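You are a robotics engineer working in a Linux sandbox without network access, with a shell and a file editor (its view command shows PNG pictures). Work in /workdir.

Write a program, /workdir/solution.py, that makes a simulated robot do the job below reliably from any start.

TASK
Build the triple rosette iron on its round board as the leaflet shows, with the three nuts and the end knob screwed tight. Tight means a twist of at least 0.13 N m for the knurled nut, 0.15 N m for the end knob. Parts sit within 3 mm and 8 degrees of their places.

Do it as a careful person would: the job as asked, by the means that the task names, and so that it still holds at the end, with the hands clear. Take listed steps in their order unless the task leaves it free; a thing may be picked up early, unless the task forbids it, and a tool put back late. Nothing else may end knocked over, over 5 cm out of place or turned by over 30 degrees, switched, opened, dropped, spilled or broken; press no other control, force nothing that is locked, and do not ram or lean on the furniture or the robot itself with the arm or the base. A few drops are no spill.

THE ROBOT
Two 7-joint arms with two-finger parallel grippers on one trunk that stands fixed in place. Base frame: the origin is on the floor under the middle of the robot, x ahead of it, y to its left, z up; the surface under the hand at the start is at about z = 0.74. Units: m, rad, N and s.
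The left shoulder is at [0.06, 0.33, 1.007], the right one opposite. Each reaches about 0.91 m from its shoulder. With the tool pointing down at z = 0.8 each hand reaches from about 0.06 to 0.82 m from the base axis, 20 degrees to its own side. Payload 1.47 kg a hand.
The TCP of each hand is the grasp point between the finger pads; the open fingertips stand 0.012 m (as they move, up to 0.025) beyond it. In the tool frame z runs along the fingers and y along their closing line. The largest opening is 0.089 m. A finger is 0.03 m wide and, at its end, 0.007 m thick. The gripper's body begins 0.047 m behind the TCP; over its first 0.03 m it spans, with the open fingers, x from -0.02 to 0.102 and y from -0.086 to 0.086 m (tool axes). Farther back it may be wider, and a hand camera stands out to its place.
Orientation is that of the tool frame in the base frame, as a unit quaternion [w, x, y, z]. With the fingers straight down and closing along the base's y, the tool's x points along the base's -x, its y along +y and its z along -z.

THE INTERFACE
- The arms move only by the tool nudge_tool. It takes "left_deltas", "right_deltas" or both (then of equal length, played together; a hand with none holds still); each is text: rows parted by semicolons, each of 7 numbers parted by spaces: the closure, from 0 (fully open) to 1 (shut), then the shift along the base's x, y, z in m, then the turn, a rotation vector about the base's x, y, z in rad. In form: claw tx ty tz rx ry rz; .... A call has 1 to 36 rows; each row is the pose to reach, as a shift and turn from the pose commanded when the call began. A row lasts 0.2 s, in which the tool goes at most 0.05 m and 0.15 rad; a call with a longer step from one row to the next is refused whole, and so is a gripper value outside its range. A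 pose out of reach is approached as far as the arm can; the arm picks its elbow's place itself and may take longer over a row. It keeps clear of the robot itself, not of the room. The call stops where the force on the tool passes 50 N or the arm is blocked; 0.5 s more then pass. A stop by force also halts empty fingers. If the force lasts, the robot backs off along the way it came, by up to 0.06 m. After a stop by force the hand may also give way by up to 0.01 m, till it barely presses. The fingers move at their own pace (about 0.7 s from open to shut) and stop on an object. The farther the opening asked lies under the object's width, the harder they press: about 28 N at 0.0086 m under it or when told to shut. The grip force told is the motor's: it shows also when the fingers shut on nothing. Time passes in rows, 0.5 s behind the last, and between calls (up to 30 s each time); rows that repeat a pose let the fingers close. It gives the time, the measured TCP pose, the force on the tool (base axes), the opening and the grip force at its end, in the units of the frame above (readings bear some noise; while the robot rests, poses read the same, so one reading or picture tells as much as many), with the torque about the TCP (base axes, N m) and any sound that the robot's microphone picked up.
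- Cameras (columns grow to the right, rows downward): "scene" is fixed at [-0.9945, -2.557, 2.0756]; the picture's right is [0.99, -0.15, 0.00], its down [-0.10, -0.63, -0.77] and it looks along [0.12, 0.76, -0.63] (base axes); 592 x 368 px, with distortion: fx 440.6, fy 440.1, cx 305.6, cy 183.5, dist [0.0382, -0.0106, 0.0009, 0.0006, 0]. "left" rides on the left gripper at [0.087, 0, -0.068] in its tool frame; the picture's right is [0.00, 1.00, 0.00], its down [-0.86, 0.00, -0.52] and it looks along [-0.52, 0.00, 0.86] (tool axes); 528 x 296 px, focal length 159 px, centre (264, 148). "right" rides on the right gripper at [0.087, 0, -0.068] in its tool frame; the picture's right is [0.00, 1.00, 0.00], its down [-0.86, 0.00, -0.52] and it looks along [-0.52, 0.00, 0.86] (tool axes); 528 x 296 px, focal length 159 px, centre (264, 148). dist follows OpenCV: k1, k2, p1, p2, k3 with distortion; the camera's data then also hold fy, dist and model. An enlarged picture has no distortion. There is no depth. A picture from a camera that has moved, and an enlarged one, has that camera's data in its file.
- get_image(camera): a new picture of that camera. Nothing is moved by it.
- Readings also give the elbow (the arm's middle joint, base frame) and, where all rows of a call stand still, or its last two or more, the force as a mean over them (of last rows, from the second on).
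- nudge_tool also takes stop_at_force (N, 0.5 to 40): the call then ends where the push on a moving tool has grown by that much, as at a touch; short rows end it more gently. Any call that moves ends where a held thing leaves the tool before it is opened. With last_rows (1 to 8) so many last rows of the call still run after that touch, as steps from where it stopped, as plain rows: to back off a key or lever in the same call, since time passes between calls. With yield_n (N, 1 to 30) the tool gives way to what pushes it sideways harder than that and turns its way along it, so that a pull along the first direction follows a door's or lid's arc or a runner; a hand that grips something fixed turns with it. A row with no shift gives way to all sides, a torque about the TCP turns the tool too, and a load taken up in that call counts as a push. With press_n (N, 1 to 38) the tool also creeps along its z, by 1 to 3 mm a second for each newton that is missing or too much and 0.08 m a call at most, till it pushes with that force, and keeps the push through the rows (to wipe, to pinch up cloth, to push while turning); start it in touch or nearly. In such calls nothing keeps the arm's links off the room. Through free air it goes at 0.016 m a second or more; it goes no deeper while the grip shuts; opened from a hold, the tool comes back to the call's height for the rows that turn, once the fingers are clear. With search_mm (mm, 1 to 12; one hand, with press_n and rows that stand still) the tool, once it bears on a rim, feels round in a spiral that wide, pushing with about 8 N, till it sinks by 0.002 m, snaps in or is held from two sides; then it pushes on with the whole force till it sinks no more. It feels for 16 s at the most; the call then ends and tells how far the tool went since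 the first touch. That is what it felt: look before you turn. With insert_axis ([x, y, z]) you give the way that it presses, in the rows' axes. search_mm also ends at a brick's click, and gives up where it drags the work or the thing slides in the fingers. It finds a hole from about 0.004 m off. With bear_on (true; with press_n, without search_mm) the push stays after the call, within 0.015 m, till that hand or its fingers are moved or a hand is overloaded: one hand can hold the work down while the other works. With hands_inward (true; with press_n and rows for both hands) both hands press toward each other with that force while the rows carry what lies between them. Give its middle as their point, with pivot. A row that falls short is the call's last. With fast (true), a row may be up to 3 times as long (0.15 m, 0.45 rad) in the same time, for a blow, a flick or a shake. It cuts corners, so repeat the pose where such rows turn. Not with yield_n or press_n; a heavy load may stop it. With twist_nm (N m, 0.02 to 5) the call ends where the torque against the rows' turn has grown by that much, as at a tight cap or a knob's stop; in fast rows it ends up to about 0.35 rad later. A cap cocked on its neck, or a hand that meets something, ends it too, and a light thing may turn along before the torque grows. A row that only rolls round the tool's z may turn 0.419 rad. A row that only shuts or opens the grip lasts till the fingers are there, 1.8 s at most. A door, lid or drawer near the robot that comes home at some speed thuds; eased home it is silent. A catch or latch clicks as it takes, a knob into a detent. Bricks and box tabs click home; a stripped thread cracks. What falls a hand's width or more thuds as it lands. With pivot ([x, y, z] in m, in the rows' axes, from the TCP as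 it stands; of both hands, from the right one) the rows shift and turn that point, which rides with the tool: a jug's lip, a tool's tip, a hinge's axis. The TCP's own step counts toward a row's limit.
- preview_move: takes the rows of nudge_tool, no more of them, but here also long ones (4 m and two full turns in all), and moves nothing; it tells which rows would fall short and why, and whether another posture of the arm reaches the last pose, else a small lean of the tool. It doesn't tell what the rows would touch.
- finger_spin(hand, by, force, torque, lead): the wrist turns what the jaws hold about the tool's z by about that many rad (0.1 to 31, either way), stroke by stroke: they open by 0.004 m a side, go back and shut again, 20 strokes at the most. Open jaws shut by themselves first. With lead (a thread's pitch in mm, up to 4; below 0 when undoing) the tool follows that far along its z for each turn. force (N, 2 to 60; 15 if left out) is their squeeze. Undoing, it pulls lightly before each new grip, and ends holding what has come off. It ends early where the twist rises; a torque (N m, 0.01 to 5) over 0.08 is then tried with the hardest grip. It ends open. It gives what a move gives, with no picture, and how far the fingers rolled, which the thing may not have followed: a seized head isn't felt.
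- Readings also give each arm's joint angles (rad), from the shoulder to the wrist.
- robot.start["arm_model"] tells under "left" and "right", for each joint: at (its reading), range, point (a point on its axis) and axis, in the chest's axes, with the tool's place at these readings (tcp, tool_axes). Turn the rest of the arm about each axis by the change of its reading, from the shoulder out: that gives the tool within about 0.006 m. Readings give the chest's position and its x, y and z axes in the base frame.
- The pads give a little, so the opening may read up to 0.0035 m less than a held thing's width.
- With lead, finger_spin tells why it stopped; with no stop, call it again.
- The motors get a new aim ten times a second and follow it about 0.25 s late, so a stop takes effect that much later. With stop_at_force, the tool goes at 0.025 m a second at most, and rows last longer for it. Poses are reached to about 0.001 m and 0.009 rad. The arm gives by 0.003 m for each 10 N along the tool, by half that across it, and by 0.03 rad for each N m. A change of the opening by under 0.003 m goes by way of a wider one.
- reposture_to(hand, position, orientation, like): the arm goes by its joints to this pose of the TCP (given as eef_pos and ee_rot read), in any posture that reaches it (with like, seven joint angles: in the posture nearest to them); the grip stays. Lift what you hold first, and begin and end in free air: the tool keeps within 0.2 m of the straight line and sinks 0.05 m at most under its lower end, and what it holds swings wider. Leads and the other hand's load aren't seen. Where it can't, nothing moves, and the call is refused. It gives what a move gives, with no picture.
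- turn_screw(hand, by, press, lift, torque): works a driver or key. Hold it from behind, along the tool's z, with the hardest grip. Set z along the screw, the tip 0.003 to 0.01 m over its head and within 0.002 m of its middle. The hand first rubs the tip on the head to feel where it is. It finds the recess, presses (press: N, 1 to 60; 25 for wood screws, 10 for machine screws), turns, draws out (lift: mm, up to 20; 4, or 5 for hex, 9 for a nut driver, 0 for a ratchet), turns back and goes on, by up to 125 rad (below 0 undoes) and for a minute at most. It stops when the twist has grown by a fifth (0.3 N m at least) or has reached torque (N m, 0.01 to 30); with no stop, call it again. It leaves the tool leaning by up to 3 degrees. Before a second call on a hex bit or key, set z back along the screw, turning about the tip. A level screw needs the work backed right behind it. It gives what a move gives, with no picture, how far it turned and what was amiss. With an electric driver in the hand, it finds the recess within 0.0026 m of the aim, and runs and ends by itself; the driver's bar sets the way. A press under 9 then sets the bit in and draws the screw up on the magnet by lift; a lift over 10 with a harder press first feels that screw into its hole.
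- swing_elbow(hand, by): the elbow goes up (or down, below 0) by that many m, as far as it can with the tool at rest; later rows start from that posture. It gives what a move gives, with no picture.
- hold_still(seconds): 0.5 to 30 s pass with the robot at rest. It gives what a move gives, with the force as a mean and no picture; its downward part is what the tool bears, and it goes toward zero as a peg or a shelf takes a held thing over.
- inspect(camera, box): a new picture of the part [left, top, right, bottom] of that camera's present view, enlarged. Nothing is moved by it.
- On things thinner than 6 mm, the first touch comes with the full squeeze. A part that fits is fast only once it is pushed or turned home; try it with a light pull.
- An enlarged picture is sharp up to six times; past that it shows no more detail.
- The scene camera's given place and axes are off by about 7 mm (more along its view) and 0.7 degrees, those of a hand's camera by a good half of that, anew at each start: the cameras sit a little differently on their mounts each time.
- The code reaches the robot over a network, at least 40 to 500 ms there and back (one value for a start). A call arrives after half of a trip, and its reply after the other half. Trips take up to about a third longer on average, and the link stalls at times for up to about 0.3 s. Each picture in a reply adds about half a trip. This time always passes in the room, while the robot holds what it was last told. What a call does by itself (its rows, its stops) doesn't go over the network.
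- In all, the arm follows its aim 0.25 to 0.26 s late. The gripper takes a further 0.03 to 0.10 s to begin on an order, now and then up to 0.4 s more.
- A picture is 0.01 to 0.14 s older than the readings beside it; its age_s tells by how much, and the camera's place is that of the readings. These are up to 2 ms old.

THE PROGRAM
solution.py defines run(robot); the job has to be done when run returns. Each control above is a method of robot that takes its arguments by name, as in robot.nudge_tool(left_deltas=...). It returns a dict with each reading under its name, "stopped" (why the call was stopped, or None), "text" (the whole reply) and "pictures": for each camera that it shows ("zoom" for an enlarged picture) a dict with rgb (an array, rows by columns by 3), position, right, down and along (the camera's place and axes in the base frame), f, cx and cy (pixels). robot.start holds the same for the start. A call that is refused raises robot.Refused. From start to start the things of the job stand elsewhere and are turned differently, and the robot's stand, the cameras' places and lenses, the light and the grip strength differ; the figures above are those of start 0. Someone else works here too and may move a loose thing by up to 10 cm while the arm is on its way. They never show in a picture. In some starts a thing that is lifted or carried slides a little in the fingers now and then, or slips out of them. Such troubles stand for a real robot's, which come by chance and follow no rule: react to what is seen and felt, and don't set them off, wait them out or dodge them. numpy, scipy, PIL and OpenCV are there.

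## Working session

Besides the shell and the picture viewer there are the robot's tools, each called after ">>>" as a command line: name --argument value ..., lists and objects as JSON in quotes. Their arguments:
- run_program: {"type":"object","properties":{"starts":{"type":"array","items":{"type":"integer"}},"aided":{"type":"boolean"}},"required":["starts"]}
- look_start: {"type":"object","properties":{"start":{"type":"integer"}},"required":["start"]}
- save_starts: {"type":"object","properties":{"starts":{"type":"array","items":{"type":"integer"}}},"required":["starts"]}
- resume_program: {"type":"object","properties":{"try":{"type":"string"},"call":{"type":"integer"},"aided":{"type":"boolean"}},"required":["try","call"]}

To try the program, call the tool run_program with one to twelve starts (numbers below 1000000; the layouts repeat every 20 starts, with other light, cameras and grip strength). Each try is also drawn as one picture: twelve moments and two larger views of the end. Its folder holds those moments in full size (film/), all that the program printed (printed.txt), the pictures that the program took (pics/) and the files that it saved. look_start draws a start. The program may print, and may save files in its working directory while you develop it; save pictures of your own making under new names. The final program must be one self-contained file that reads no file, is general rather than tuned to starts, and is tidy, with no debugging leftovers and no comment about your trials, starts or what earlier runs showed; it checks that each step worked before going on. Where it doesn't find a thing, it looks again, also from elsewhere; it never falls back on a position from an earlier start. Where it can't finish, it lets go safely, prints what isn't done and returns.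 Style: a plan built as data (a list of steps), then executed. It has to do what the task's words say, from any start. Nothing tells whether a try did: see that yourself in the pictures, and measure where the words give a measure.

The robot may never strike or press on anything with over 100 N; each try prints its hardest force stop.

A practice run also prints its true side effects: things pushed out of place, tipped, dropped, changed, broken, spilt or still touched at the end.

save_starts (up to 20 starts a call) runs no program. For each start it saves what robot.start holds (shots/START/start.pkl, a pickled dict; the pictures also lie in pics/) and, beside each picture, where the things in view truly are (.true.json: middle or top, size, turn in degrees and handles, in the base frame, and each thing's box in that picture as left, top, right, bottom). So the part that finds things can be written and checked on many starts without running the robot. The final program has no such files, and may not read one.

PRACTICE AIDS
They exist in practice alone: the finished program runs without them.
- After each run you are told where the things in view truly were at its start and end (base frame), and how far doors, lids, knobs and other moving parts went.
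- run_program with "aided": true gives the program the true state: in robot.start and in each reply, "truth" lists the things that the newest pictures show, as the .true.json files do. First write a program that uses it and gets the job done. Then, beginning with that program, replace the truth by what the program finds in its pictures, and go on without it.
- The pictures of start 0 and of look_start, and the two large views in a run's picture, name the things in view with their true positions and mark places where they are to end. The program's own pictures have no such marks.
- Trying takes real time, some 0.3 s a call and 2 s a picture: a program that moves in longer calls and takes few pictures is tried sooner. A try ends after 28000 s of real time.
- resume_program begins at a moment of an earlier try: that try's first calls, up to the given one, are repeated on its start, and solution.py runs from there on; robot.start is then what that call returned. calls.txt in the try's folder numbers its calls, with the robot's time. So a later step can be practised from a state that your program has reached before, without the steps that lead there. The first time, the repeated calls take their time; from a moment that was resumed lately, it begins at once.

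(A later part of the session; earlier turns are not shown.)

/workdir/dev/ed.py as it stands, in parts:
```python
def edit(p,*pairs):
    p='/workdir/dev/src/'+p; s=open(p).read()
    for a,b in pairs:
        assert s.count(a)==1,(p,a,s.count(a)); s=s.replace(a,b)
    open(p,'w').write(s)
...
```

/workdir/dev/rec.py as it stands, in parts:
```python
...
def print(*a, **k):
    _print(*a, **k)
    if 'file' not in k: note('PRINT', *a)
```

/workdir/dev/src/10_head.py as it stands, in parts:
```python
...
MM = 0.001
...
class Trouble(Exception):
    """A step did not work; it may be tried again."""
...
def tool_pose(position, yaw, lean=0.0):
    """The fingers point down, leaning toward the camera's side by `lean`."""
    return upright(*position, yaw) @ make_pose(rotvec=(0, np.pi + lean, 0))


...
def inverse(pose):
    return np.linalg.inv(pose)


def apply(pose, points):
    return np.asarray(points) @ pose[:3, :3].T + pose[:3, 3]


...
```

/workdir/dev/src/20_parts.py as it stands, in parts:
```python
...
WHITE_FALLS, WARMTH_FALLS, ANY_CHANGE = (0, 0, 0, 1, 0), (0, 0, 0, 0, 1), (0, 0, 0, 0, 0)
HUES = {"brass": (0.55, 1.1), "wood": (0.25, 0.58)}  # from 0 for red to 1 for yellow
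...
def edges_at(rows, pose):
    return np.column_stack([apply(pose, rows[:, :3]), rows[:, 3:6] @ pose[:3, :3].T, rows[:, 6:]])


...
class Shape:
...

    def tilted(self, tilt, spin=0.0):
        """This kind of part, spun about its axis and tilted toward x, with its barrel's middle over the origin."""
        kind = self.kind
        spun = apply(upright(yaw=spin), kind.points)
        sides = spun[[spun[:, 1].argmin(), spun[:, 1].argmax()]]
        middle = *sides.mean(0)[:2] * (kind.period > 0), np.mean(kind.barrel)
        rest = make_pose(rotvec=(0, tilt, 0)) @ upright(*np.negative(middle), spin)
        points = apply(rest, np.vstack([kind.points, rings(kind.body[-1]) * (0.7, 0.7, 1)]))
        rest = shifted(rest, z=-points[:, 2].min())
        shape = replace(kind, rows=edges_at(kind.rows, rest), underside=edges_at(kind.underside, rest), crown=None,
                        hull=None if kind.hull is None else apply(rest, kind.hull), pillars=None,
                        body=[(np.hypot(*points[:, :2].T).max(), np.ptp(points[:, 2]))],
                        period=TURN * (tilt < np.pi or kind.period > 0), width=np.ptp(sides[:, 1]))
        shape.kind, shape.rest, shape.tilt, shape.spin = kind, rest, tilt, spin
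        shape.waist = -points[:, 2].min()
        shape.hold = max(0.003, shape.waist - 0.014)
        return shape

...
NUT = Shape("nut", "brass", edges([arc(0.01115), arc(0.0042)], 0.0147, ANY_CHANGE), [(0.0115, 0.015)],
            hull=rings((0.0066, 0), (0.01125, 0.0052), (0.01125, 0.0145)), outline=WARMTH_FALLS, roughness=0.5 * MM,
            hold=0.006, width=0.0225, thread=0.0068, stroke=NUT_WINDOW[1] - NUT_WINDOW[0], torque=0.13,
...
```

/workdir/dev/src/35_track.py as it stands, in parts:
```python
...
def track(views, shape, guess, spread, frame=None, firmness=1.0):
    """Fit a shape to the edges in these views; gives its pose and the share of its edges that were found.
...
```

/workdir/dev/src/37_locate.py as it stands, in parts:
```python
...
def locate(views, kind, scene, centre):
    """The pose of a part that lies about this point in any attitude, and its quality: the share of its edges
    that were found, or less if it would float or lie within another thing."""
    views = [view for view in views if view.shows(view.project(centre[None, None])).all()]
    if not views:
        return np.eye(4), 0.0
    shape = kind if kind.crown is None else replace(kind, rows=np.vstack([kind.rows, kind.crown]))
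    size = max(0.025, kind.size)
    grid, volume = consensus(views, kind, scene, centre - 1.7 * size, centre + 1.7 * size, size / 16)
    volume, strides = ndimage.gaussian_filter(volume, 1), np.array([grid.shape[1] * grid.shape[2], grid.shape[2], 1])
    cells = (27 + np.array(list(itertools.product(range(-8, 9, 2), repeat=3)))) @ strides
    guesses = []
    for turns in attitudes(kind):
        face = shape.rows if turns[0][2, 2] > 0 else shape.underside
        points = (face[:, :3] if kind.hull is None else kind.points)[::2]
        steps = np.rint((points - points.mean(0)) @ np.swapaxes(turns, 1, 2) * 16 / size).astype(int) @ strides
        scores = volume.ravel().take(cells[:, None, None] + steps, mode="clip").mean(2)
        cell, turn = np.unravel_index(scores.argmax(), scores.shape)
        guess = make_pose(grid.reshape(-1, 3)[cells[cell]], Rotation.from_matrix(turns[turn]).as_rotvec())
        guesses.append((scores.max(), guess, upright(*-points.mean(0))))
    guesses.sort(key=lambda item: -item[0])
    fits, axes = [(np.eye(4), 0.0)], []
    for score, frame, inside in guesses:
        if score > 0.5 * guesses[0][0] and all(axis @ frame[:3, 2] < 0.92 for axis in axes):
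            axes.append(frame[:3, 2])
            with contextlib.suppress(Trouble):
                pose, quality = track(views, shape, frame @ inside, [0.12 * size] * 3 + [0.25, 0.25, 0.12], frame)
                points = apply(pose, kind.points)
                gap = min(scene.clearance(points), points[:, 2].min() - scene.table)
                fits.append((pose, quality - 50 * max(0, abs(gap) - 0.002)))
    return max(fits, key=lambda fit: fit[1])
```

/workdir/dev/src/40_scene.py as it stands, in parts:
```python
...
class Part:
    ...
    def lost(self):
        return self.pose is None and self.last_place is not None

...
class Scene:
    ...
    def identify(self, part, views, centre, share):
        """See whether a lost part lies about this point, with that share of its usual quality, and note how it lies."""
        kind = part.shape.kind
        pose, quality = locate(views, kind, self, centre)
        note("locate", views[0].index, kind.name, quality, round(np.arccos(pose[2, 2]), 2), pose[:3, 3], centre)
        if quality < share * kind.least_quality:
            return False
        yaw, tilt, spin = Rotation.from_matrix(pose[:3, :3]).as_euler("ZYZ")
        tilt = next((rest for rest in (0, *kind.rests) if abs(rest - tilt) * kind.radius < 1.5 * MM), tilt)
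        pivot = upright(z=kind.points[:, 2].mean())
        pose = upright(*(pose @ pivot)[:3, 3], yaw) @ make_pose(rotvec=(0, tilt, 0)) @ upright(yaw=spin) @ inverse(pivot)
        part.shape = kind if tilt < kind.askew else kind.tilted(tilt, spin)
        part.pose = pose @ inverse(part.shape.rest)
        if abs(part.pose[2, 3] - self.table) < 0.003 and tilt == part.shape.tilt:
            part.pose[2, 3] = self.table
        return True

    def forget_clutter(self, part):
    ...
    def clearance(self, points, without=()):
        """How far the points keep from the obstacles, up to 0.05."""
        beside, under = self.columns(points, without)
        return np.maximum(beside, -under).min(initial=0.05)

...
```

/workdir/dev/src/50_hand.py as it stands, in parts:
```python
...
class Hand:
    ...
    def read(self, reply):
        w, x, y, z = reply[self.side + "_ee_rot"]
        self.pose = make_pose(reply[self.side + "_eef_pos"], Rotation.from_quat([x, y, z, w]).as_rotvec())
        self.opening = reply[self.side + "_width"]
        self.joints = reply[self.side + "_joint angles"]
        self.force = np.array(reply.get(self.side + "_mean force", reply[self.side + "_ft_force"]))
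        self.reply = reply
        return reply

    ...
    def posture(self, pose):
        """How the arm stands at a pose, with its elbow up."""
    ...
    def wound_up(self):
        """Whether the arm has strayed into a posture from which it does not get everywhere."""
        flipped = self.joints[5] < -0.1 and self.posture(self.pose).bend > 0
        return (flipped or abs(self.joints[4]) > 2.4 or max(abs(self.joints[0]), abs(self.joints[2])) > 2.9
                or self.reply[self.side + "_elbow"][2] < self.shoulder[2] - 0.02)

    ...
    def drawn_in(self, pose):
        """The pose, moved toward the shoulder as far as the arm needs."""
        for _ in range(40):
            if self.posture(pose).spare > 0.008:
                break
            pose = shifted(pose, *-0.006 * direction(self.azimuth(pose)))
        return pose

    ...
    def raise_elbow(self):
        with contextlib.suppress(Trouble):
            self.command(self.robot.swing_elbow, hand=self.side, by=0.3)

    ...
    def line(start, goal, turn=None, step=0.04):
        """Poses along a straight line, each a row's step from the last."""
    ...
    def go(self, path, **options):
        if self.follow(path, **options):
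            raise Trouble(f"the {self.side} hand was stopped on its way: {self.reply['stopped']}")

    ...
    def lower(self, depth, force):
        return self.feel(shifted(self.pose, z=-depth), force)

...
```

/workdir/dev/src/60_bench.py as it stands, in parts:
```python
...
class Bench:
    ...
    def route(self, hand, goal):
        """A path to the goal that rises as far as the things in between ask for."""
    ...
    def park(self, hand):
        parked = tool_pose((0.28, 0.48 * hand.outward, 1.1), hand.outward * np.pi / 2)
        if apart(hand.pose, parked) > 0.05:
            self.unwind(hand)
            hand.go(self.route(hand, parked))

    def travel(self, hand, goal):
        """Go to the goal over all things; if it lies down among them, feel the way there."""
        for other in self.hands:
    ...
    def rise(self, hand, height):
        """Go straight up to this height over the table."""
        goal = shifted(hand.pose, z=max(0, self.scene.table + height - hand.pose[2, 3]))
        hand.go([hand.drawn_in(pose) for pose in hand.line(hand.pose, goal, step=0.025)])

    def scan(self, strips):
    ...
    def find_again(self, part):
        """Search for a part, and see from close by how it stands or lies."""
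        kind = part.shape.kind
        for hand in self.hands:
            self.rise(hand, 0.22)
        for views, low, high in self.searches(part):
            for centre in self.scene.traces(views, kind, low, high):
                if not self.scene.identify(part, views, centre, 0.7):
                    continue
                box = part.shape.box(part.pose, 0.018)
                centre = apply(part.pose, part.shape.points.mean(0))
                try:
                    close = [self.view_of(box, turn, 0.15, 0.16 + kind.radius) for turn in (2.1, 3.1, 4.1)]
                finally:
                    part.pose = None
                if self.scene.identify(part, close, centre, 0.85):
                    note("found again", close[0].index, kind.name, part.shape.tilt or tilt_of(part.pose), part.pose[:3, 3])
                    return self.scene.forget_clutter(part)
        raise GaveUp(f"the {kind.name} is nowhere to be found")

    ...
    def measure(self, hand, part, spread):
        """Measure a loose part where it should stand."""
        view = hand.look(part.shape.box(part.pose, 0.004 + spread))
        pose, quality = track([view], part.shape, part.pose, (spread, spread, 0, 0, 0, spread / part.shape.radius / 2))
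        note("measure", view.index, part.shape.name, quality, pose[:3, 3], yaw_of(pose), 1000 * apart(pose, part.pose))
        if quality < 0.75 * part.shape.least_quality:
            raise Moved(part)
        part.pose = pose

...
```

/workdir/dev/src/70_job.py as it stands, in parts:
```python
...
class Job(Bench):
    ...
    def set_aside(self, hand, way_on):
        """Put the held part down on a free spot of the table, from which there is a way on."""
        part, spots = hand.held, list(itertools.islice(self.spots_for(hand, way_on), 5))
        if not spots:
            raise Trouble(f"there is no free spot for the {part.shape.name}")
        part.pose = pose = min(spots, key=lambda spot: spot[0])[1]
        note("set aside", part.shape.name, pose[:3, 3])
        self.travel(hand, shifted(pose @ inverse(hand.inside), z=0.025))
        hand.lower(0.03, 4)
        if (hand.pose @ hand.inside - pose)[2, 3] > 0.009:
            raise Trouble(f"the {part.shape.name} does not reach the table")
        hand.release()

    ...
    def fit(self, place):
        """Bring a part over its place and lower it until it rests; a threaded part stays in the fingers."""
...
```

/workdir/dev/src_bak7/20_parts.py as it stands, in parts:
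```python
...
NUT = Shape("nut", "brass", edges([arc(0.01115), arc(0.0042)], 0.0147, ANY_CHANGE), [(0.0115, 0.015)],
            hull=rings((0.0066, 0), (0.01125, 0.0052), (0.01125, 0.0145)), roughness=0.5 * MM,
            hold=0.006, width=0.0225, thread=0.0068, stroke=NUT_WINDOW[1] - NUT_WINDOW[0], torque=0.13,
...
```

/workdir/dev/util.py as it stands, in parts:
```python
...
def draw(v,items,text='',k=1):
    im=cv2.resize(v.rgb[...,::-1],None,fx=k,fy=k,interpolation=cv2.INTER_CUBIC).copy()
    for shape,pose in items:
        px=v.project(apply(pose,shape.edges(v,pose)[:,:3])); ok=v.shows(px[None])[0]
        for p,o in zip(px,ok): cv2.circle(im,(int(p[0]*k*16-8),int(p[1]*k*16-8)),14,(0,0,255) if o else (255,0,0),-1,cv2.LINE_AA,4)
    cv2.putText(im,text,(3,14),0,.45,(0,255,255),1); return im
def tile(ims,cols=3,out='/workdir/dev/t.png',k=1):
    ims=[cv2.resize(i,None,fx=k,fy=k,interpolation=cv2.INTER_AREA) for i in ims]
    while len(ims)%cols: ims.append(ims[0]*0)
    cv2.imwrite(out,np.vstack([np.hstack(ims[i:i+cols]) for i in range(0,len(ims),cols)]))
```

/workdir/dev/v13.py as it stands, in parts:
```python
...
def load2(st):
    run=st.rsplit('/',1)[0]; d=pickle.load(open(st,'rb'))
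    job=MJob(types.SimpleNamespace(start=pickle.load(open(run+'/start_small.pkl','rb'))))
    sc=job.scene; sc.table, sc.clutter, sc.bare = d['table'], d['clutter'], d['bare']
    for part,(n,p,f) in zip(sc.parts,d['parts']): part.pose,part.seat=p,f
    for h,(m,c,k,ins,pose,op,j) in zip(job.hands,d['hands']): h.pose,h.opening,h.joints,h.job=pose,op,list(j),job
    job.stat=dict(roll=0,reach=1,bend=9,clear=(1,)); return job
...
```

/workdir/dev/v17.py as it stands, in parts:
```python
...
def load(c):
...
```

```bash
cd /workdir/dev; cat > v19.py <<'E'
from v17 import *
c=dict(run='/workdir/runs/034_start321',call=110,view=38,name='flower mould',centre=np.array([0.5084,-0.0728,0.7639]))
V,sc,part,kind=load(c); p,q=locate(V,kind,sc,c['centre']); pts=apply(p,kind.points); print(q,pts[:,2].min()-sc.table,sc.clearance(pts), apply(p,(0,0,0.038))[2]-sc.table)
print(track(V,kind,p,[0.001]*3+[0.02]*3)[1])
tile([draw(v,[(kind,p)]) for v in V],3)
E
python v19.py
```

```text
0.5107642710572574 -0.001105801601254952 0.017752096308219195 -0.0008634716130709874
0.5115371311531003
```

View /workdir/dev/t.png

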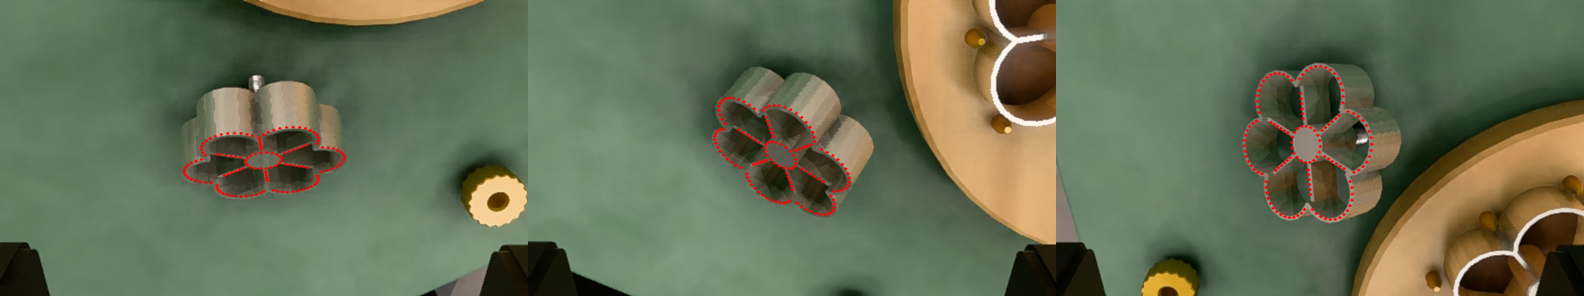

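```bash
cd /workdir/dev; python - <<'E'
from ed import *
edit('20_parts.py',
('''(0.01125, 0.0145)), outline=WARMTH_FALLS, roughness=0.5 * MM,''','''(0.01125, 0.0145)), roughness=0.5 * MM,'''),
('''    def tilted(self, tilt, spin=0.0):''','''    def fallen(self):
        """This kind of part as it is known in any attitude."""
        return replace(self, rows=self.rows if self.crown is None else np.vstack([self.rows, self.crown]),
                       outline=WARMTH_FALLS if self.material in HUES else self.outline,
                       least_quality=self.least_quality * (0.6 if self.hull is None else 1))

    def tilted(self, tilt, spin=0.0):'''),
('''replace(kind, rows=edges_at(kind.rows, rest), underside=edges_at(kind.underside, rest), crown=None,''','''replace(kind.fallen(), rows=edges_at(kind.rows, rest), underside=edges_at(kind.underside, rest),'''))
edit('37_locate.py',('''    shape = kind if kind.crown is None else replace(kind, rows=np.vstack([kind.rows, kind.crown]))
    size = max(0.025, kind.size)
''','''    shape, size = kind.fallen(), max(0.025, kind.size)
'''))
edit('40_scene.py',('''        """See whether a lost part lies about this point, with that share of its usual quality, and note how it lies."""''',
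'''        """If a lost part shows about this point with that share of its usual quality, note how it lies; gives the share."""'''),
('''        if quality < share * kind.least_quality:
            return False
''','''        if quality < share * kind.least_quality:
            return 0.0
'''),('''            part.pose[2, 3] = self.table
        return True
''','''            part.pose[2, 3] = self.table
        return quality / kind.least_quality
'''))
edit('60_bench.py',('''                if not self.scene.identify(part, views, centre, 0.7):
                    continue
''','''                share = self.scene.identify(part, views, centre, 0.7)
                if not share:
                    continue
'''),('close, centre, 0.85):','close, centre, max(0.6, 1.55 - share)):'),
('''            hand.go(self.route(hand, parked))
''','''            hand.go(self.route(hand, parked))
            if hand.outward * hand.elbow[1] < 0.2:
                hand.raise_elbow()
'''),
('''        """Go straight up to this height over the table."""''','''        """Go straight up to this height over the table, or as far as the arm can."""'''),
('''        hand.go([hand.drawn_in(pose) for pose in hand.line(hand.pose, goal, step=0.025)])
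''','''        with contextlib.suppress(Trouble):
            hand.go([hand.drawn_in(pose) for pose in hand.line(hand.pose, goal, step=0.025)])
'''),
('''        pose, quality = track([view], part.shape, part.pose, (spread, spread, 0, 0, 0, spread / part.shape.radius / 2))
''','''        fits = [track([view], part.shape, part.pose, (reach, reach, 0, 0, 0, reach / part.shape.radius / 2))
                for reach in {spread, 3 * MM}]
        pose, quality = max(fits, key=lambda fit: fit[1])
'''))
edit('50_hand.py',('''        self.joints = reply[self.side + "_joint angles"]
''','''        self.joints, self.elbow = reply[self.side + "_joint angles"], reply[self.side + "_elbow"]
'''),('''or self.reply[self.side + "_elbow"][2] < self''','''or self.elbow[2] < self'''))
edit('70_job.py',('''        hand.lower(0.03, 4)
        if (hand.pose @ hand.inside - pose)[2, 3] > 0.009:
            raise Trouble(f"the {part.shape.name} does not reach the table")
''','''        hand.lower(0.05, 4)
        if (hand.pose @ hand.inside - pose)[2, 3] > 0.009:
            hand.inside = inverse(hand.pose) @ pose
            raise Trouble(f"the {part.shape.name} has slid in the fingers, or its spot is not free")
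'''))
E
grep -n "hand.force\|\.force" src/*.py; for r in 320:290-400 320:420-440 320:520-536 320:575-680 322:150-220 322:280-292 323:186-202 323:268-282 323:325-368 324:270-283; do n=${r%%:*}; ab=${r##*:}; echo "== $r"; awk -v a=${ab%-*} -v b=${ab#*-} '{n=substr($1,2)+0} n>=a && n<=b' ../runs/034_start$n/log.txt | grep -v "^\[.*\(trace\|locate\|found again\)" | sed 's/TROUBLE.*: /TROUBLE /' | cut -c1-130; done
```

```text
src/50_hand.py:48:        self.force = np.array(reply.get(self.side + "_mean force", reply[self.side + "_ft_force"]))
src/70_job.py:314:        note("insert", 1000 * (hand.pose @ hand.inside - self.board.pose @ seat)[:3, 3], hand.force)
== 320:290-400
[290 593s] grip 0.0229 16.8 [-0.0631 -0.4324  0.8947]
[291 593s] measure 94 nut 0.9366 [0.6106 0.1841 0.7402] 2.71 0.2289
[291 593s] tip 1.1
[293 599s] stopped stopped in row 5 (left hand): the force on the tool changed by as much as was asked; the commanded pose now lie
[309 635s] CHECK nut 90 [(90, [0.61, 0.19, 0.751])] r 0.1735 z 0.0
[309 635s] grasp nut left 1.681 -0.2 0.0224
[312 650s] measure 101 nut 0.967 [0.6098 0.187  0.7402] -1.4678 0.3351
[314 653s] measure 102 nut 0.955 [0.6099 0.187  0.7402] -1.4907 0.0498
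[319 662s] grip 0.023 17.0 [0.5933 0.7327 0.2322]
[320 662s] measure 103 nut 0.9788 [0.6102 0.1872 0.7402] -1.4699 0.3752
[320 662s] tip 1.1
[322 668s] stopped stopped in row 5 (left hand): the force on the tool changed by as much as was asked; the commanded pose now lie
[338 708s] CHECK nut 21 [(0, [0.61, 0.189, 0.747])] r 0.1727 z 0.0013
[338 708s] grasp nut left 2.4065 -0.0 0.0225
[341 721s] measure 110 nut 0.6011 [0.6089 0.1867 0.7414] 1.3368 0.3614
[343 724s] measure 111 nut 0.6251 [0.6085 0.1865 0.7414] 1.3368 0.414
[350 736s] grip 0.0246 19.9 [-0.2273  0.335  -0.2708]
[351 736s] measure 112 nut 0.6154 [0.6085 0.1857 0.7414] 1.3368 0.8486
[355 744s] board 113 0.6873 [0.5825 0.0157 0.7402] -0.0261 [ 0.0532 -0.0054]
[356 744s] held 114 0.5503 0.4975 [ 0.0857 -0.0193  0.0833] [ 0.0004 -0.0022 -0.    ]
[360 751s] stopped stopped in row 2 (left hand): the force on the tool changed by as much as was asked; the commanded pose now lie
[360 751s] insert [-0.5588 -0.1784 12.5894] [ 0.6  0.  -0.5]
[361 751s] held 115 0.5589 0.6373 [-0.016  -0.0817 -0.4557] [ 0.0005 -0.003  -0.    ]
[362 753s] TROUBLE the nut stops 6 mm too high
[366 760s] board 116 0.7397 [0.5824 0.0153 0.7402] -0.0283 [-0.0926 -0.4   ]
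[367 760s] held 117 0.5811 0.5789 [-0.0035  0.0302  0.0585] [ 0.0003 -0.0036 -0.    ]
[371 767s] stopped stopped in row 3 (left hand): the force on the tool changed by as much as was asked; the commanded pose now lie
[371 767s] insert [ 0.3613 -0.6956 11.9989] [ 0.1 -0.3 -0.6]
[372 767s] held 118 0.5815 0.6058 [-0.0438 -0.1356 -0.0666] [ 0.0006 -0.0042 -0.    ]
[373 769s] TROUBLE the nut stops 5 mm too high
[377 778s] board 119 0.576 [0.5821 0.016  0.7402] -0.032 [-0.2238  0.6867]
[378 778s] held 120 0.5758 0.6015 [-0.0826 -0.1334  0.0395] [ 0.0005 -0.0032 -0.    ]
[380 782s] stopped stopped in row 3 (left hand): the force on the tool changed by as much as was asked; the commanded pose now lie
[380 782s] insert [ 0.5676 -0.0362 12.6229] [ 0.9 -0.9  0.7]
[381 782s] held 121 0.9804 0.975 [-0.0958 -0.075  -5.5439] [ 0.0002 -0.0033 -0.    ]
[382 784s] TROUBLE the nut stops 11 mm too high
[386 792s] board 122 0.607 [0.5823 0.0161 0.7402] -0.032 [0.1304 0.1485]
[387 792s] held 123 0.9736 0.9709 [-0.0424 -0.0287 -0.0209] [-0.     -0.0059 -0.    ]
[390 797s] stopped stopped in row 4 (left hand): the force on the tool changed by as much as was asked; the commanded pose now lie
[390 797s] insert [ 0.342  -0.7166  8.3099] [-0.2  0.6  0.2]
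[391 797s] held 124 0.962 1.0 [-0.1631 -0.0411  0.0049] [0.0001 0.0106 0.0001]
[393 801s] SET
[393 801s] CASE nut
[393 801s] grasp nut left 2.618 -0.0 0.0225
[397 809s] measure 125 nut 0.9219 [0.4108 0.0365 0.7402] 0.0 0.1967
[399 812s] measure 126 nut 0.9688 [0.4104 0.0365 0.7402] -0.0 0.4031
== 320:420-440
[422 865s] CHECK nut 180 [(180, [0.432, -0.005, 0.747])] r 0.1522 z 0.0
[422 865s] grasp nut right -2.3358 -0.0 0.0224
[426 881s] measure 134 nut 0.963 [ 0.4324 -0.0049  0.7402] 2.6384 0.8199
[428 884s] measure 135 nut 0.8941 [ 0.4322 -0.0049  0.7402] 2.6384 0.1322
[435 895s] grip 0.0224 19.9 [ 0.3791 -0.5661  0.1891]
[436 895s] measure 136 nut 0.9829 [ 0.4324 -0.0059  0.7402] 2.6384 1.0074
[436 895s] set aside nut [ 0.63   -0.18    0.7402]
[437 900s] LOST nut [ 0.4379 -0.012   0.8482] 0.0128 stopped in row 7 (right hand): the held thing left the tool; the commanded po
[437 900s] TROUBLE the nut is not where it was
== 320:520-536
[522 1128s] CHECK nut 90 [(90, [0.412, 0.013, 0.751])] r 0.1678 z 0.0
[522 1128s] grasp nut right -1.7271 -0.5 0.015
[527 1152s] measure 165 nut 0.8093 [0.4155 0.0199 0.7402] -0.1345 7.2578
[529 1154s] measure 166 nut 0.8717 [0.4157 0.0203 0.7402] -0.0993 0.4278
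[532 1160s] grip 0.0154 17.5 [ 0.4034 -0.1345  0.0528]
[533 1160s] measure 167 nut 0.7831 [0.4186 0.0193 0.7402] -0.1023 3.0459
[533 1160s] set aside nut [ 0.63   -0.21    0.7402]
[533 1160s] UNWIND right [1.801, 1.684, -1.665, 1.536, 1.211, 1.829, -1.279]
[535 1168s] LOST nut [ 0.4527 -0.1644  0.9266] 0.0056 stopped in row 20 (right hand): the held thing left the tool; the commanded 
[535 1168s] TROUBLE the nut is not where it was
== 320:575-680
[578 1288s] CHECK nut 180 [(180, [0.66, 0.24, 0.747])] r 0.2365 z 0.0
[578 1288s] grasp nut left -1.9008 -0.3 0.0224
[581 1300s] measure 183 nut 0.9545 [0.6599 0.24   0.7402] 2.8116 0.5359
[583 1303s] measure 184 nut 0.9803 [0.6596 0.2395 0.7402] 2.8116 0.5591
[590 1315s] grip 0.0226 16.1 [ 0.0006 -0.0251  0.1448]
[591 1315s] measure 185 nut 1.0 [0.6598 0.2395 0.7402] 2.8116 0.2043
[591 1315s] tip 1.0
[592 1318s] stopped stopped in row 13 (left hand): the arm was blocked (hand on something outside); the commanded pose is now the 
[609 1358s] CHECK nut 180 [(180, [0.668, 0.248, 0.747])] r 0.2474 z 0.0
[609 1358s] grasp nut left -2.3285 -0.3 0.0224
[612 1371s] measure 192 nut 0.9535 [0.6682 0.2482 0.7402] -3.1139 0.2667
[614 1374s] measure 193 nut 0.9865 [0.6684 0.2483 0.7402] -3.1139 0.233
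[621 1385s] grip 0.0221 20.3 [-0.5508  0.4076  0.6446]
[622 1385s] measure 194 nut 0.9843 [0.6678 0.2484 0.7402] -3.1139 0.6286
[622 1385s] tip 1.0
[624 1391s] stopped stopped in row 4 (left hand): the force on the tool changed by as much as was asked; the commanded pose now li
[640 1429s] CHECK nut 90 [(90, [0.66, 0.246, 0.751])] r 0.2447 z 0.0
[640 1429s] grasp nut left -2.2891 -0.4 0.0224
[643 1442s] measure 201 nut 0.9796 [0.6622 0.2477 0.7402] 0.8575 0.3729
[645 1444s] measure 202 nut 0.9773 [0.6623 0.2479 0.7402] 0.8467 0.2366
[648 1450s] grip 0.0229 17.5 [1.035  0.4376 0.9071]
[649 1450s] measure 203 nut 0.9198 [0.6626 0.2475 0.7402] 0.903 0.4671
[649 1450s] tip 0.9
[651 1456s] stopped stopped in row 5 (left hand): the force on the tool changed by as much as was asked; the commanded pose now li
[667 1494s] CHECK nut 0 [(0, [0.662, 0.247, 0.747])] r 0.2439 z 0.0
[667 1494s] grasp nut left -2.618 -0.0 0.0225
[670 1506s] measure 210 nut 0.9531 [0.6624 0.2467 0.7402] -0.0 0.3693
[672 1508s] measure 211 nut 0.9766 [0.6619 0.2466 0.7402] -0.0 0.4651
[676 1516s] grip 0.0219 16.6 [ 0.0738  0.8935 -0.0085]
[677 1516s] measure 212 nut 0.9762 [0.6616 0.2471 0.7402] -0.0 0.6165
[678 1518s] LOST nut [0.6377 0.1843 0.7836] 0.0131 stopped in row 8 (left hand): the held thing left the tool; the commanded pose 
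[678 1518s] TROUBLE the nut is not where it was
== 322:150-220
[151 311s] fitted 52 clover mould 0.974 [0.9774 0.0471 0.371 ] -0.0944
[151 311s] SET
[151 311s] CASE stem
[151 311s] grasp stem right -2.9259 -0.0 0.008
[154 316s] measure 53 stem 0.0719 [ 0.5822 -0.2224  0.7404] 0.3879 3.2573
[154 316s] TROUBLE the stem is not where it was
[169 348s] CHECK stem 0 [(0, [0.533, -0.278, 0.812])] r 0.2604 z 0.0
[169 348s] grasp stem right -2.3093 -0.0 0.008
[172 354s] measure 60 stem 0.8954 [ 0.5215 -0.2784  0.7404] 0.0462 0.1273
[174 358s] measure 61 stem 0.8889 [ 0.5213 -0.2784  0.7404] 0.0463 0.1865
[181 372s] grip 0.0075 27.8 [-0.5063 -0.6123  0.063 ]
[182 372s] measure 62 stem 0.8954 [ 0.521  -0.2782  0.7404] 0.0479 0.3201
[183 376s] DROP stem [-0.0128 -0.0771  0.081 ]
[185 379s] NOT DROPPED
[188 383s] board 63 0.7736 [ 0.5424 -0.0188  0.7404] 0.0868 [-0.0755 -0.1351]
[189 383s] held 64 0.2118 0.2949 [2.6024 0.3172 6.7644] [-0.0023  0.0198 -0.0191]
[195 394s] stopped stopped in row 4 (right hand): the force on the tool changed by as much as was asked; the commanded pose now li
[195 394s] insert [-2.0979 -2.2255  7.5051] [ 0.5  0.9 -0.8]
[196 394s] held 65 0.2185 0.9141 [-26.5573  -0.2314  -1.2342] [ 0.0073 -0.1957 -0.0746]
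[197 397s] TROUBLE the stem stops 9 mm too high
[200 403s] board 66 0.4162 [ 0.5431 -0.0183  0.7404] 0.1025 [0.6646 0.5117]
[201 403s] held 67 0.8484 0.8486 [-0.4918 -0.131   0.2227] [ 0.0003 -0.0035  0.0038]
[206 412s] stopped stopped in row 4 (right hand): the force on the tool changed by as much as was asked; the commanded pose now li
[206 412s] insert [-2.3188  0.3415 12.9516] [ 0.   0.  -1.9]
[207 412s] held 68 0.8662 0.8782 [ 3.1135 -0.1791  0.3762] [-0.0029  0.0238  0.0212]
[208 414s] TROUBLE the stem stops 13 mm too high
[212 425s] board 69 0.6576 [ 0.5422 -0.0203  0.7404] 0.0851 [-0.9143 -2.0444]
[213 425s] held 70 0.8825 0.8825 [0.1009 0.0306 0.0388] [ 0.0001  0.0008 -0.0013]
[216 432s] insert [2.7596 0.1738 0.9149] [ 1.09 -1.63  4.05]
[219 436s] fitted 71 stem 0.9017 [ 1.1153 -0.2271  1.5938] -0.2859
[219 436s] SET
[219 436s] CASE nut
[219 436s] grasp nut right -2.3562 -0.0 0.0225
== 322:280-292
[281 602s] measure 91 nut 0.807 [0.3593 0.0012 0.7404] 2.0158 0.0825
[288 615s] grip 0.0228 22.8 [ 0.5502  1.3054 -0.0213]
[289 615s] measure 92 nut 0.9648 [0.3601 0.0021 0.7404] 2.0158 1.1874
[289 615s] set aside nut [0.51   0.18   0.7404]
[290 623s] LOST nut [0.5014 0.1698 0.7675] 0.0137 stopped in row 18 (left hand): the held thing left the tool; the commanded pose 
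[290 623s] TROUBLE the nut is not where it was
== 323:186-202
[190 344s] CHECK nut 180 [(180, [0.541, 0.015, 0.768])] r 0.0749 z 0.0194
[190 344s] grasp nut left 1.7974 -0.0 0.0224
[194 363s] measure 59 nut 0.5657 [0.5422 0.0112 0.7592] 2.321 4.258
[196 365s] measure 60 nut 0.6032 [0.5424 0.0101 0.7592] 2.321 1.1397
[199 371s] grip 0.0227 23.7 [-4.4011 -4.1826  1.7678]
[200 371s] measure 61 nut 0.4458 [0.5382 0.0059 0.7592] 2.321 5.8859
[201 373s] TROUBLE the nut is not where it was
== 323:268-282
[278 555s] CHECK nut 90 [(90, [0.511, 0.141, 0.751])] r 0.1905 z 0.0
[278 555s] grasp nut left 0.895 0.7 0.0224
[281 571s] measure 86 nut 0.4446 [0.5197 0.1354 0.7398] 0.7404 10.6318
[281 571s] TROUBLE the nut is not where it was
== 323:325-368
[327 691s] measure 102 nut 0.9531 [ 0.5978 -0.2545  0.7398] 0.0 0.625
[329 694s] measure 103 nut 0.9297 [ 0.5973 -0.2543  0.7398] 0.0 0.5109
[336 705s] grip 0.0228 23.8 [ 0.5646 -0.2098  0.0894]
[337 705s] measure 104 nut 0.9889 [ 0.5974 -0.2546  0.7398] 0.0 0.2929
[338 707s] LOST nut [ 0.5777 -0.1598  0.8138] 0.0133 stopped in row 10 (right hand): the held thing left the tool; the commanded p
[338 707s] TROUBLE the nut is not where it was
[353 740s] CHECK nut 0 [(0, [0.587, -0.216, 0.747])] r 0.1935 z 0.0
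[353 740s] grasp nut right -3.1416 -0.0 0.0225
[356 754s] measure 111 nut 0.9531 [ 0.5871 -0.2162  0.7398] -0.0 0.2981
[358 756s] measure 112 nut 0.9531 [ 0.5872 -0.216   0.7398] -0.0 0.2378
[364 766s] grip 0.0227 22.4 [-0.5158 -0.1488  0.5894]
[365 766s] measure 113 nut 0.9707 [ 0.5869 -0.2159  0.7398] -0.0 0.3162
[366 769s] LOST nut [ 0.5733 -0.1339  0.858 ] 0.0135 stopped in row 11 (right hand): the held thing left the tool; the commanded p
[366 769s] TROUBLE the nut is not where it was
== 324:270-283
[271 633s] measure 86 nut 0.9141 [ 0.4646 -0.1092  0.7401] 1.7601 0.6578
[273 636s] measure 87 nut 0.9297 [ 0.4644 -0.1093  0.7401] 1.7601 0.1775
[280 649s] grip 0.022 22.7 [-0.1454 -0.4318 -0.6398]
[281 649s] measure 88 nut 0.9972 [ 0.464  -0.1096  0.7401] 1.7601 0.5996
[282 652s] LOST nut [ 0.518  -0.0305  0.8165] 0.0133 stopped in row 11 (right hand): the held thing left the tool; the commanded p
[282 652s] TROUBLE the nut is not where it was
```

```bash
cd /workdir/dev; cat > sl.py <<'E'
import re,glob,collections,sys
import numpy as np
tot=collections.Counter(); lost=collections.Counter(); slid=collections.defaultdict(list)
for f in sorted(sum((glob.glob('/workdir/runs/%s*/log.txt'%p) for p in sys.argv[1:]),[])):
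    out=[]; name=None; drop=False; fresh=False; force=[]
    for l in open(f):
        m=re.match(r'\[(\d+) (\d+)s\] (.*)',l)
        if not m: continue
        r=m[3]
        if r.startswith('grasp'): name=re.match(r'grasp (.*?) (left|right)',r)[1].split()[-1]; drop=False
        elif r.startswith('grip '): tot[name]+=1; out.append(name[0]); fresh=True; force.append(float(r.split()[2])) if name=='nut' else 0
        elif r.startswith('DROP'): drop=True
        elif r.startswith('LOST') and not drop: lost[name]+=1; out[-1]+='!'
        elif r.startswith('held') and fresh and not drop:
            fresh=False; v=np.array(re.search(r'\[(.*?)\]',r)[1].split(),float)
            if abs(v[2])>1.8: slid[name].append(round(float(v[2]),1)); out[-1]+='(%.0f)'%v[2]
    print(f.split('/')[-2][-3:],'%.0f'%np.mean(force or [0]),''.join(out),end=' | ')
print(); print(tot,lost,dict(slid),sep='\n')
E
python sl.py 024 026 031 033 034
```

```text
120 20 mmmsnnngg | 121 22 mm!mmsnnnggk | 122 25 mmmsnnnggk | 123 23 mmmsnnnggk | 124 20 mmmsnnnggk | 125 26 mmm(4)snn! | 127 25 mmmsnnnggkk | 128 24 mmmsnnnggk | 130 24 mmmsnnngg | 132 24 mmm!msnnn!ngg | 126 24 mmmsnnnggk | 129 23 mmmsnnn!n | 131 18 mmmsnnngg | 133 25 mmm(7)snnnggk | 134 23 mmms!s(8)nnnggkk | 135 20 mmmsnn(2)nggkk | 136 25 mmmsnnnnggk | 137 25 mmmsnnngg | 138 25 mmmsnnnggk | 139 23 mmmsnnnggk | 200 0 mmm! | 201 18 mmmsnnnggk | 202 25 mmmsnnnggk | 203 25 mmmsnnnggk | 204 25 mmmsnn(2)nggkk | 205 21 m(6)mmsnn!nnggk | 207 21 mmmsnnnggkk | 208 16 mmmmsnnnggk | 211 0 mmm! | 217 19 mmmsnnnggkk | 312 25 mmmmmssnnnnnnggg | 313 0 mmmmms | 314 0 mmmmms | 315 0 mmmmms | 316 23 mmmssnnnnnggg | 317 20 mmmmmssnnnng | 318 17 mmmmmm(4)ssn!nnnnn!ng | 319 19 mmmmmssn!nnnnng | 320 17 mmmmmsn!nnnnnnn!nn!nnnnn!ngggggkkkk | 321 0 mm | 322 23 mmm!msnnn!nnnnnnnnnngggg!ggkkkk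 | 323 24 mmmsnnnnnn!n!nn!nn(2)nggggkk | 324 23 mmmsnnnnn!n(-2)n(2)n!nggg | 325 0 mm | 326 0 m!mm(5)m | 327 0 m | 
Counter({'nut': 165, 'mould': 156, 'stem': 46, 'grip': 40, 'guard': 39, 'knob': 37})
Counter({'nut': 17, 'mould': 6, 'stem': 1, 'grip': 1})
{'mould': [4.1, 7.1, 5.6, 4.2, 4.5], 'stem': [8.4], 'nut': [2.0, 2.4, 2.1, -2.0, 2.3]}
```

```bash
cd /workdir/dev; grep -A14 "^#592 " ../runs/034_start320/texts.txt | cut -c1-260; cat > v20.py <<'E'
from v13 import *
job=load2('../runs/034_start320/state_0393_next8.pkl'); h=job.hands[0]
p=tool_pose((0.66,0.24,0.76),-1.9,1.0); print(h.posture(p), p[:3,2]); b=job.scene.bare; print(b.min(0),b.max(0))
E
python v20.py; python - <<'E'
import json
for c in('scene','left'):
    for t in json.load(open(f'/workdir/shots/0/pics/000_{c}.true.json'))['things']: print(c,t['name'],t['centre'],t.get('size'))
E
```

```text
#592 nudge_tool {'left_deltas': '..63 0.00359; 0.84953 -0.00918 -0.02686 0.00170 1.23140 -0.42163 0.00359'} 
 t: 1318.3
left_eef_pos: [0.6545, 0.2215, 0.7779]
left_ee_rot: [-0.227, 0.743, 0.537, 0.328]
left_ft_force: [0.9, -0.1, -0.5]
left_torque: [0.02, 0.0, -0.03]
left_width: 0.022
left_grip_force: 19.1
left_joint angles: [0.892, 0.899, -0.599, 1.618, -0.466, 0.894, 2.04]
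left_elbow: [0.2442, 0.1503, 1.1543]
right_eef_pos: [0.2795, -0.4807, 1.1003]
right_ee_rot: [-0.001, 0.708, 0.706, 0.001]
right_ft_force: [0.0, 0.0, 0.1]
right_torque: [-0.02, 0.03, -0.03]
right_width: 0.089
Posture(wrist=array([0.552, 0.088, 0.939]), spare=np.float64(0.09642302027435812), bend=np.float64(1.230920350911466), roll=np.float64(2.3656532752188477)) [ 0.272  0.796 -0.54 ]
[ 0.37 -0.72] [0.98 0.33]
scene rosette board [0.582, 0.015, 0.754] [0.2, 0.2, 0.029]
scene heart batter mould [0.614, 0.228, 0.759] [0.057, 0.053, 0.038]
scene flower batter mould [0.561, 0.31, 0.759] [0.055, 0.053, 0.038]
scene clover batter mould [0.491, 0.181, 0.759] [0.058, 0.058, 0.038]
scene three-armed stem [0.62, -0.174, 0.812] [0.115, 0.1, 0.144]
scene heat guard [0.625, -0.334, 0.747] [0.048, 0.048, 0.014]
scene wooden grip [0.409, -0.039, 0.78] [0.028, 0.027, 0.08]
scene knurled nut [0.599, 0.151, 0.747] [0.023, 0.022, 0.015]
scene knurled nut [0.411, 0.037, 0.747] [0.023, 0.022, 0.015]
scene knurled nut [0.483, -0.294, 0.747] [0.023, 0.022, 0.015]
scene end knob [0.433, -0.241, 0.75] [0.028, 0.027, 0.021]
scene piston rod [0.555, -0.408, 0.798] [0.029, 0.029, 0.115]
scene thumb nut [0.53, 0.505, 0.75] [0.03, 0.029, 0.02]
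scene pump spring [0.635, -0.41, 0.762] [0.028, 0.027, 0.045]
scene end bush [0.6, 0.505, 0.745] [0.028, 0.027, 0.011]
left rosette board [0.582, 0.015, 0.754] [0.2, 0.2, 0.029]
left heart batter mould [0.614, 0.228, 0.759] [0.057, 0.053, 0.038]
left flower batter mould [0.561, 0.31, 0.759] [0.055, 0.053, 0.038]
left clover batter mould [0.491, 0.181, 0.759] [0.058, 0.058, 0.038]
left three-armed stem [0.62, -0.174, 0.812] [0.115, 0.1, 0.144]
left heat guard [0.625, -0.334, 0.747] [0.048, 0.048, 0.014]
left wooden grip [0.409, -0.039, 0.78] [0.028, 0.027, 0.08]
left knurled nut [0.599, 0.151, 0.747] [0.023, 0.022, 0.015]
left knurled nut [0.411, 0.037, 0.747] [0.023, 0.022, 0.015]
left knurled nut [0.483, -0.294, 0.747] [0.023, 0.022, 0.015]
left end knob [0.433, -0.241, 0.75] [0.028, 0.027, 0.021]
left piston rod [0.555, -0.408, 0.798] [0.029, 0.029, 0.115]
left thumb nut [0.53, 0.505, 0.75] [0.03, 0.029, 0.02]
left pump spring [0.635, -0.41, 0.762] [0.028, 0.027, 0.045]
left end bush [0.6, 0.505, 0.745] [0.028, 0.027, 0.011]
```

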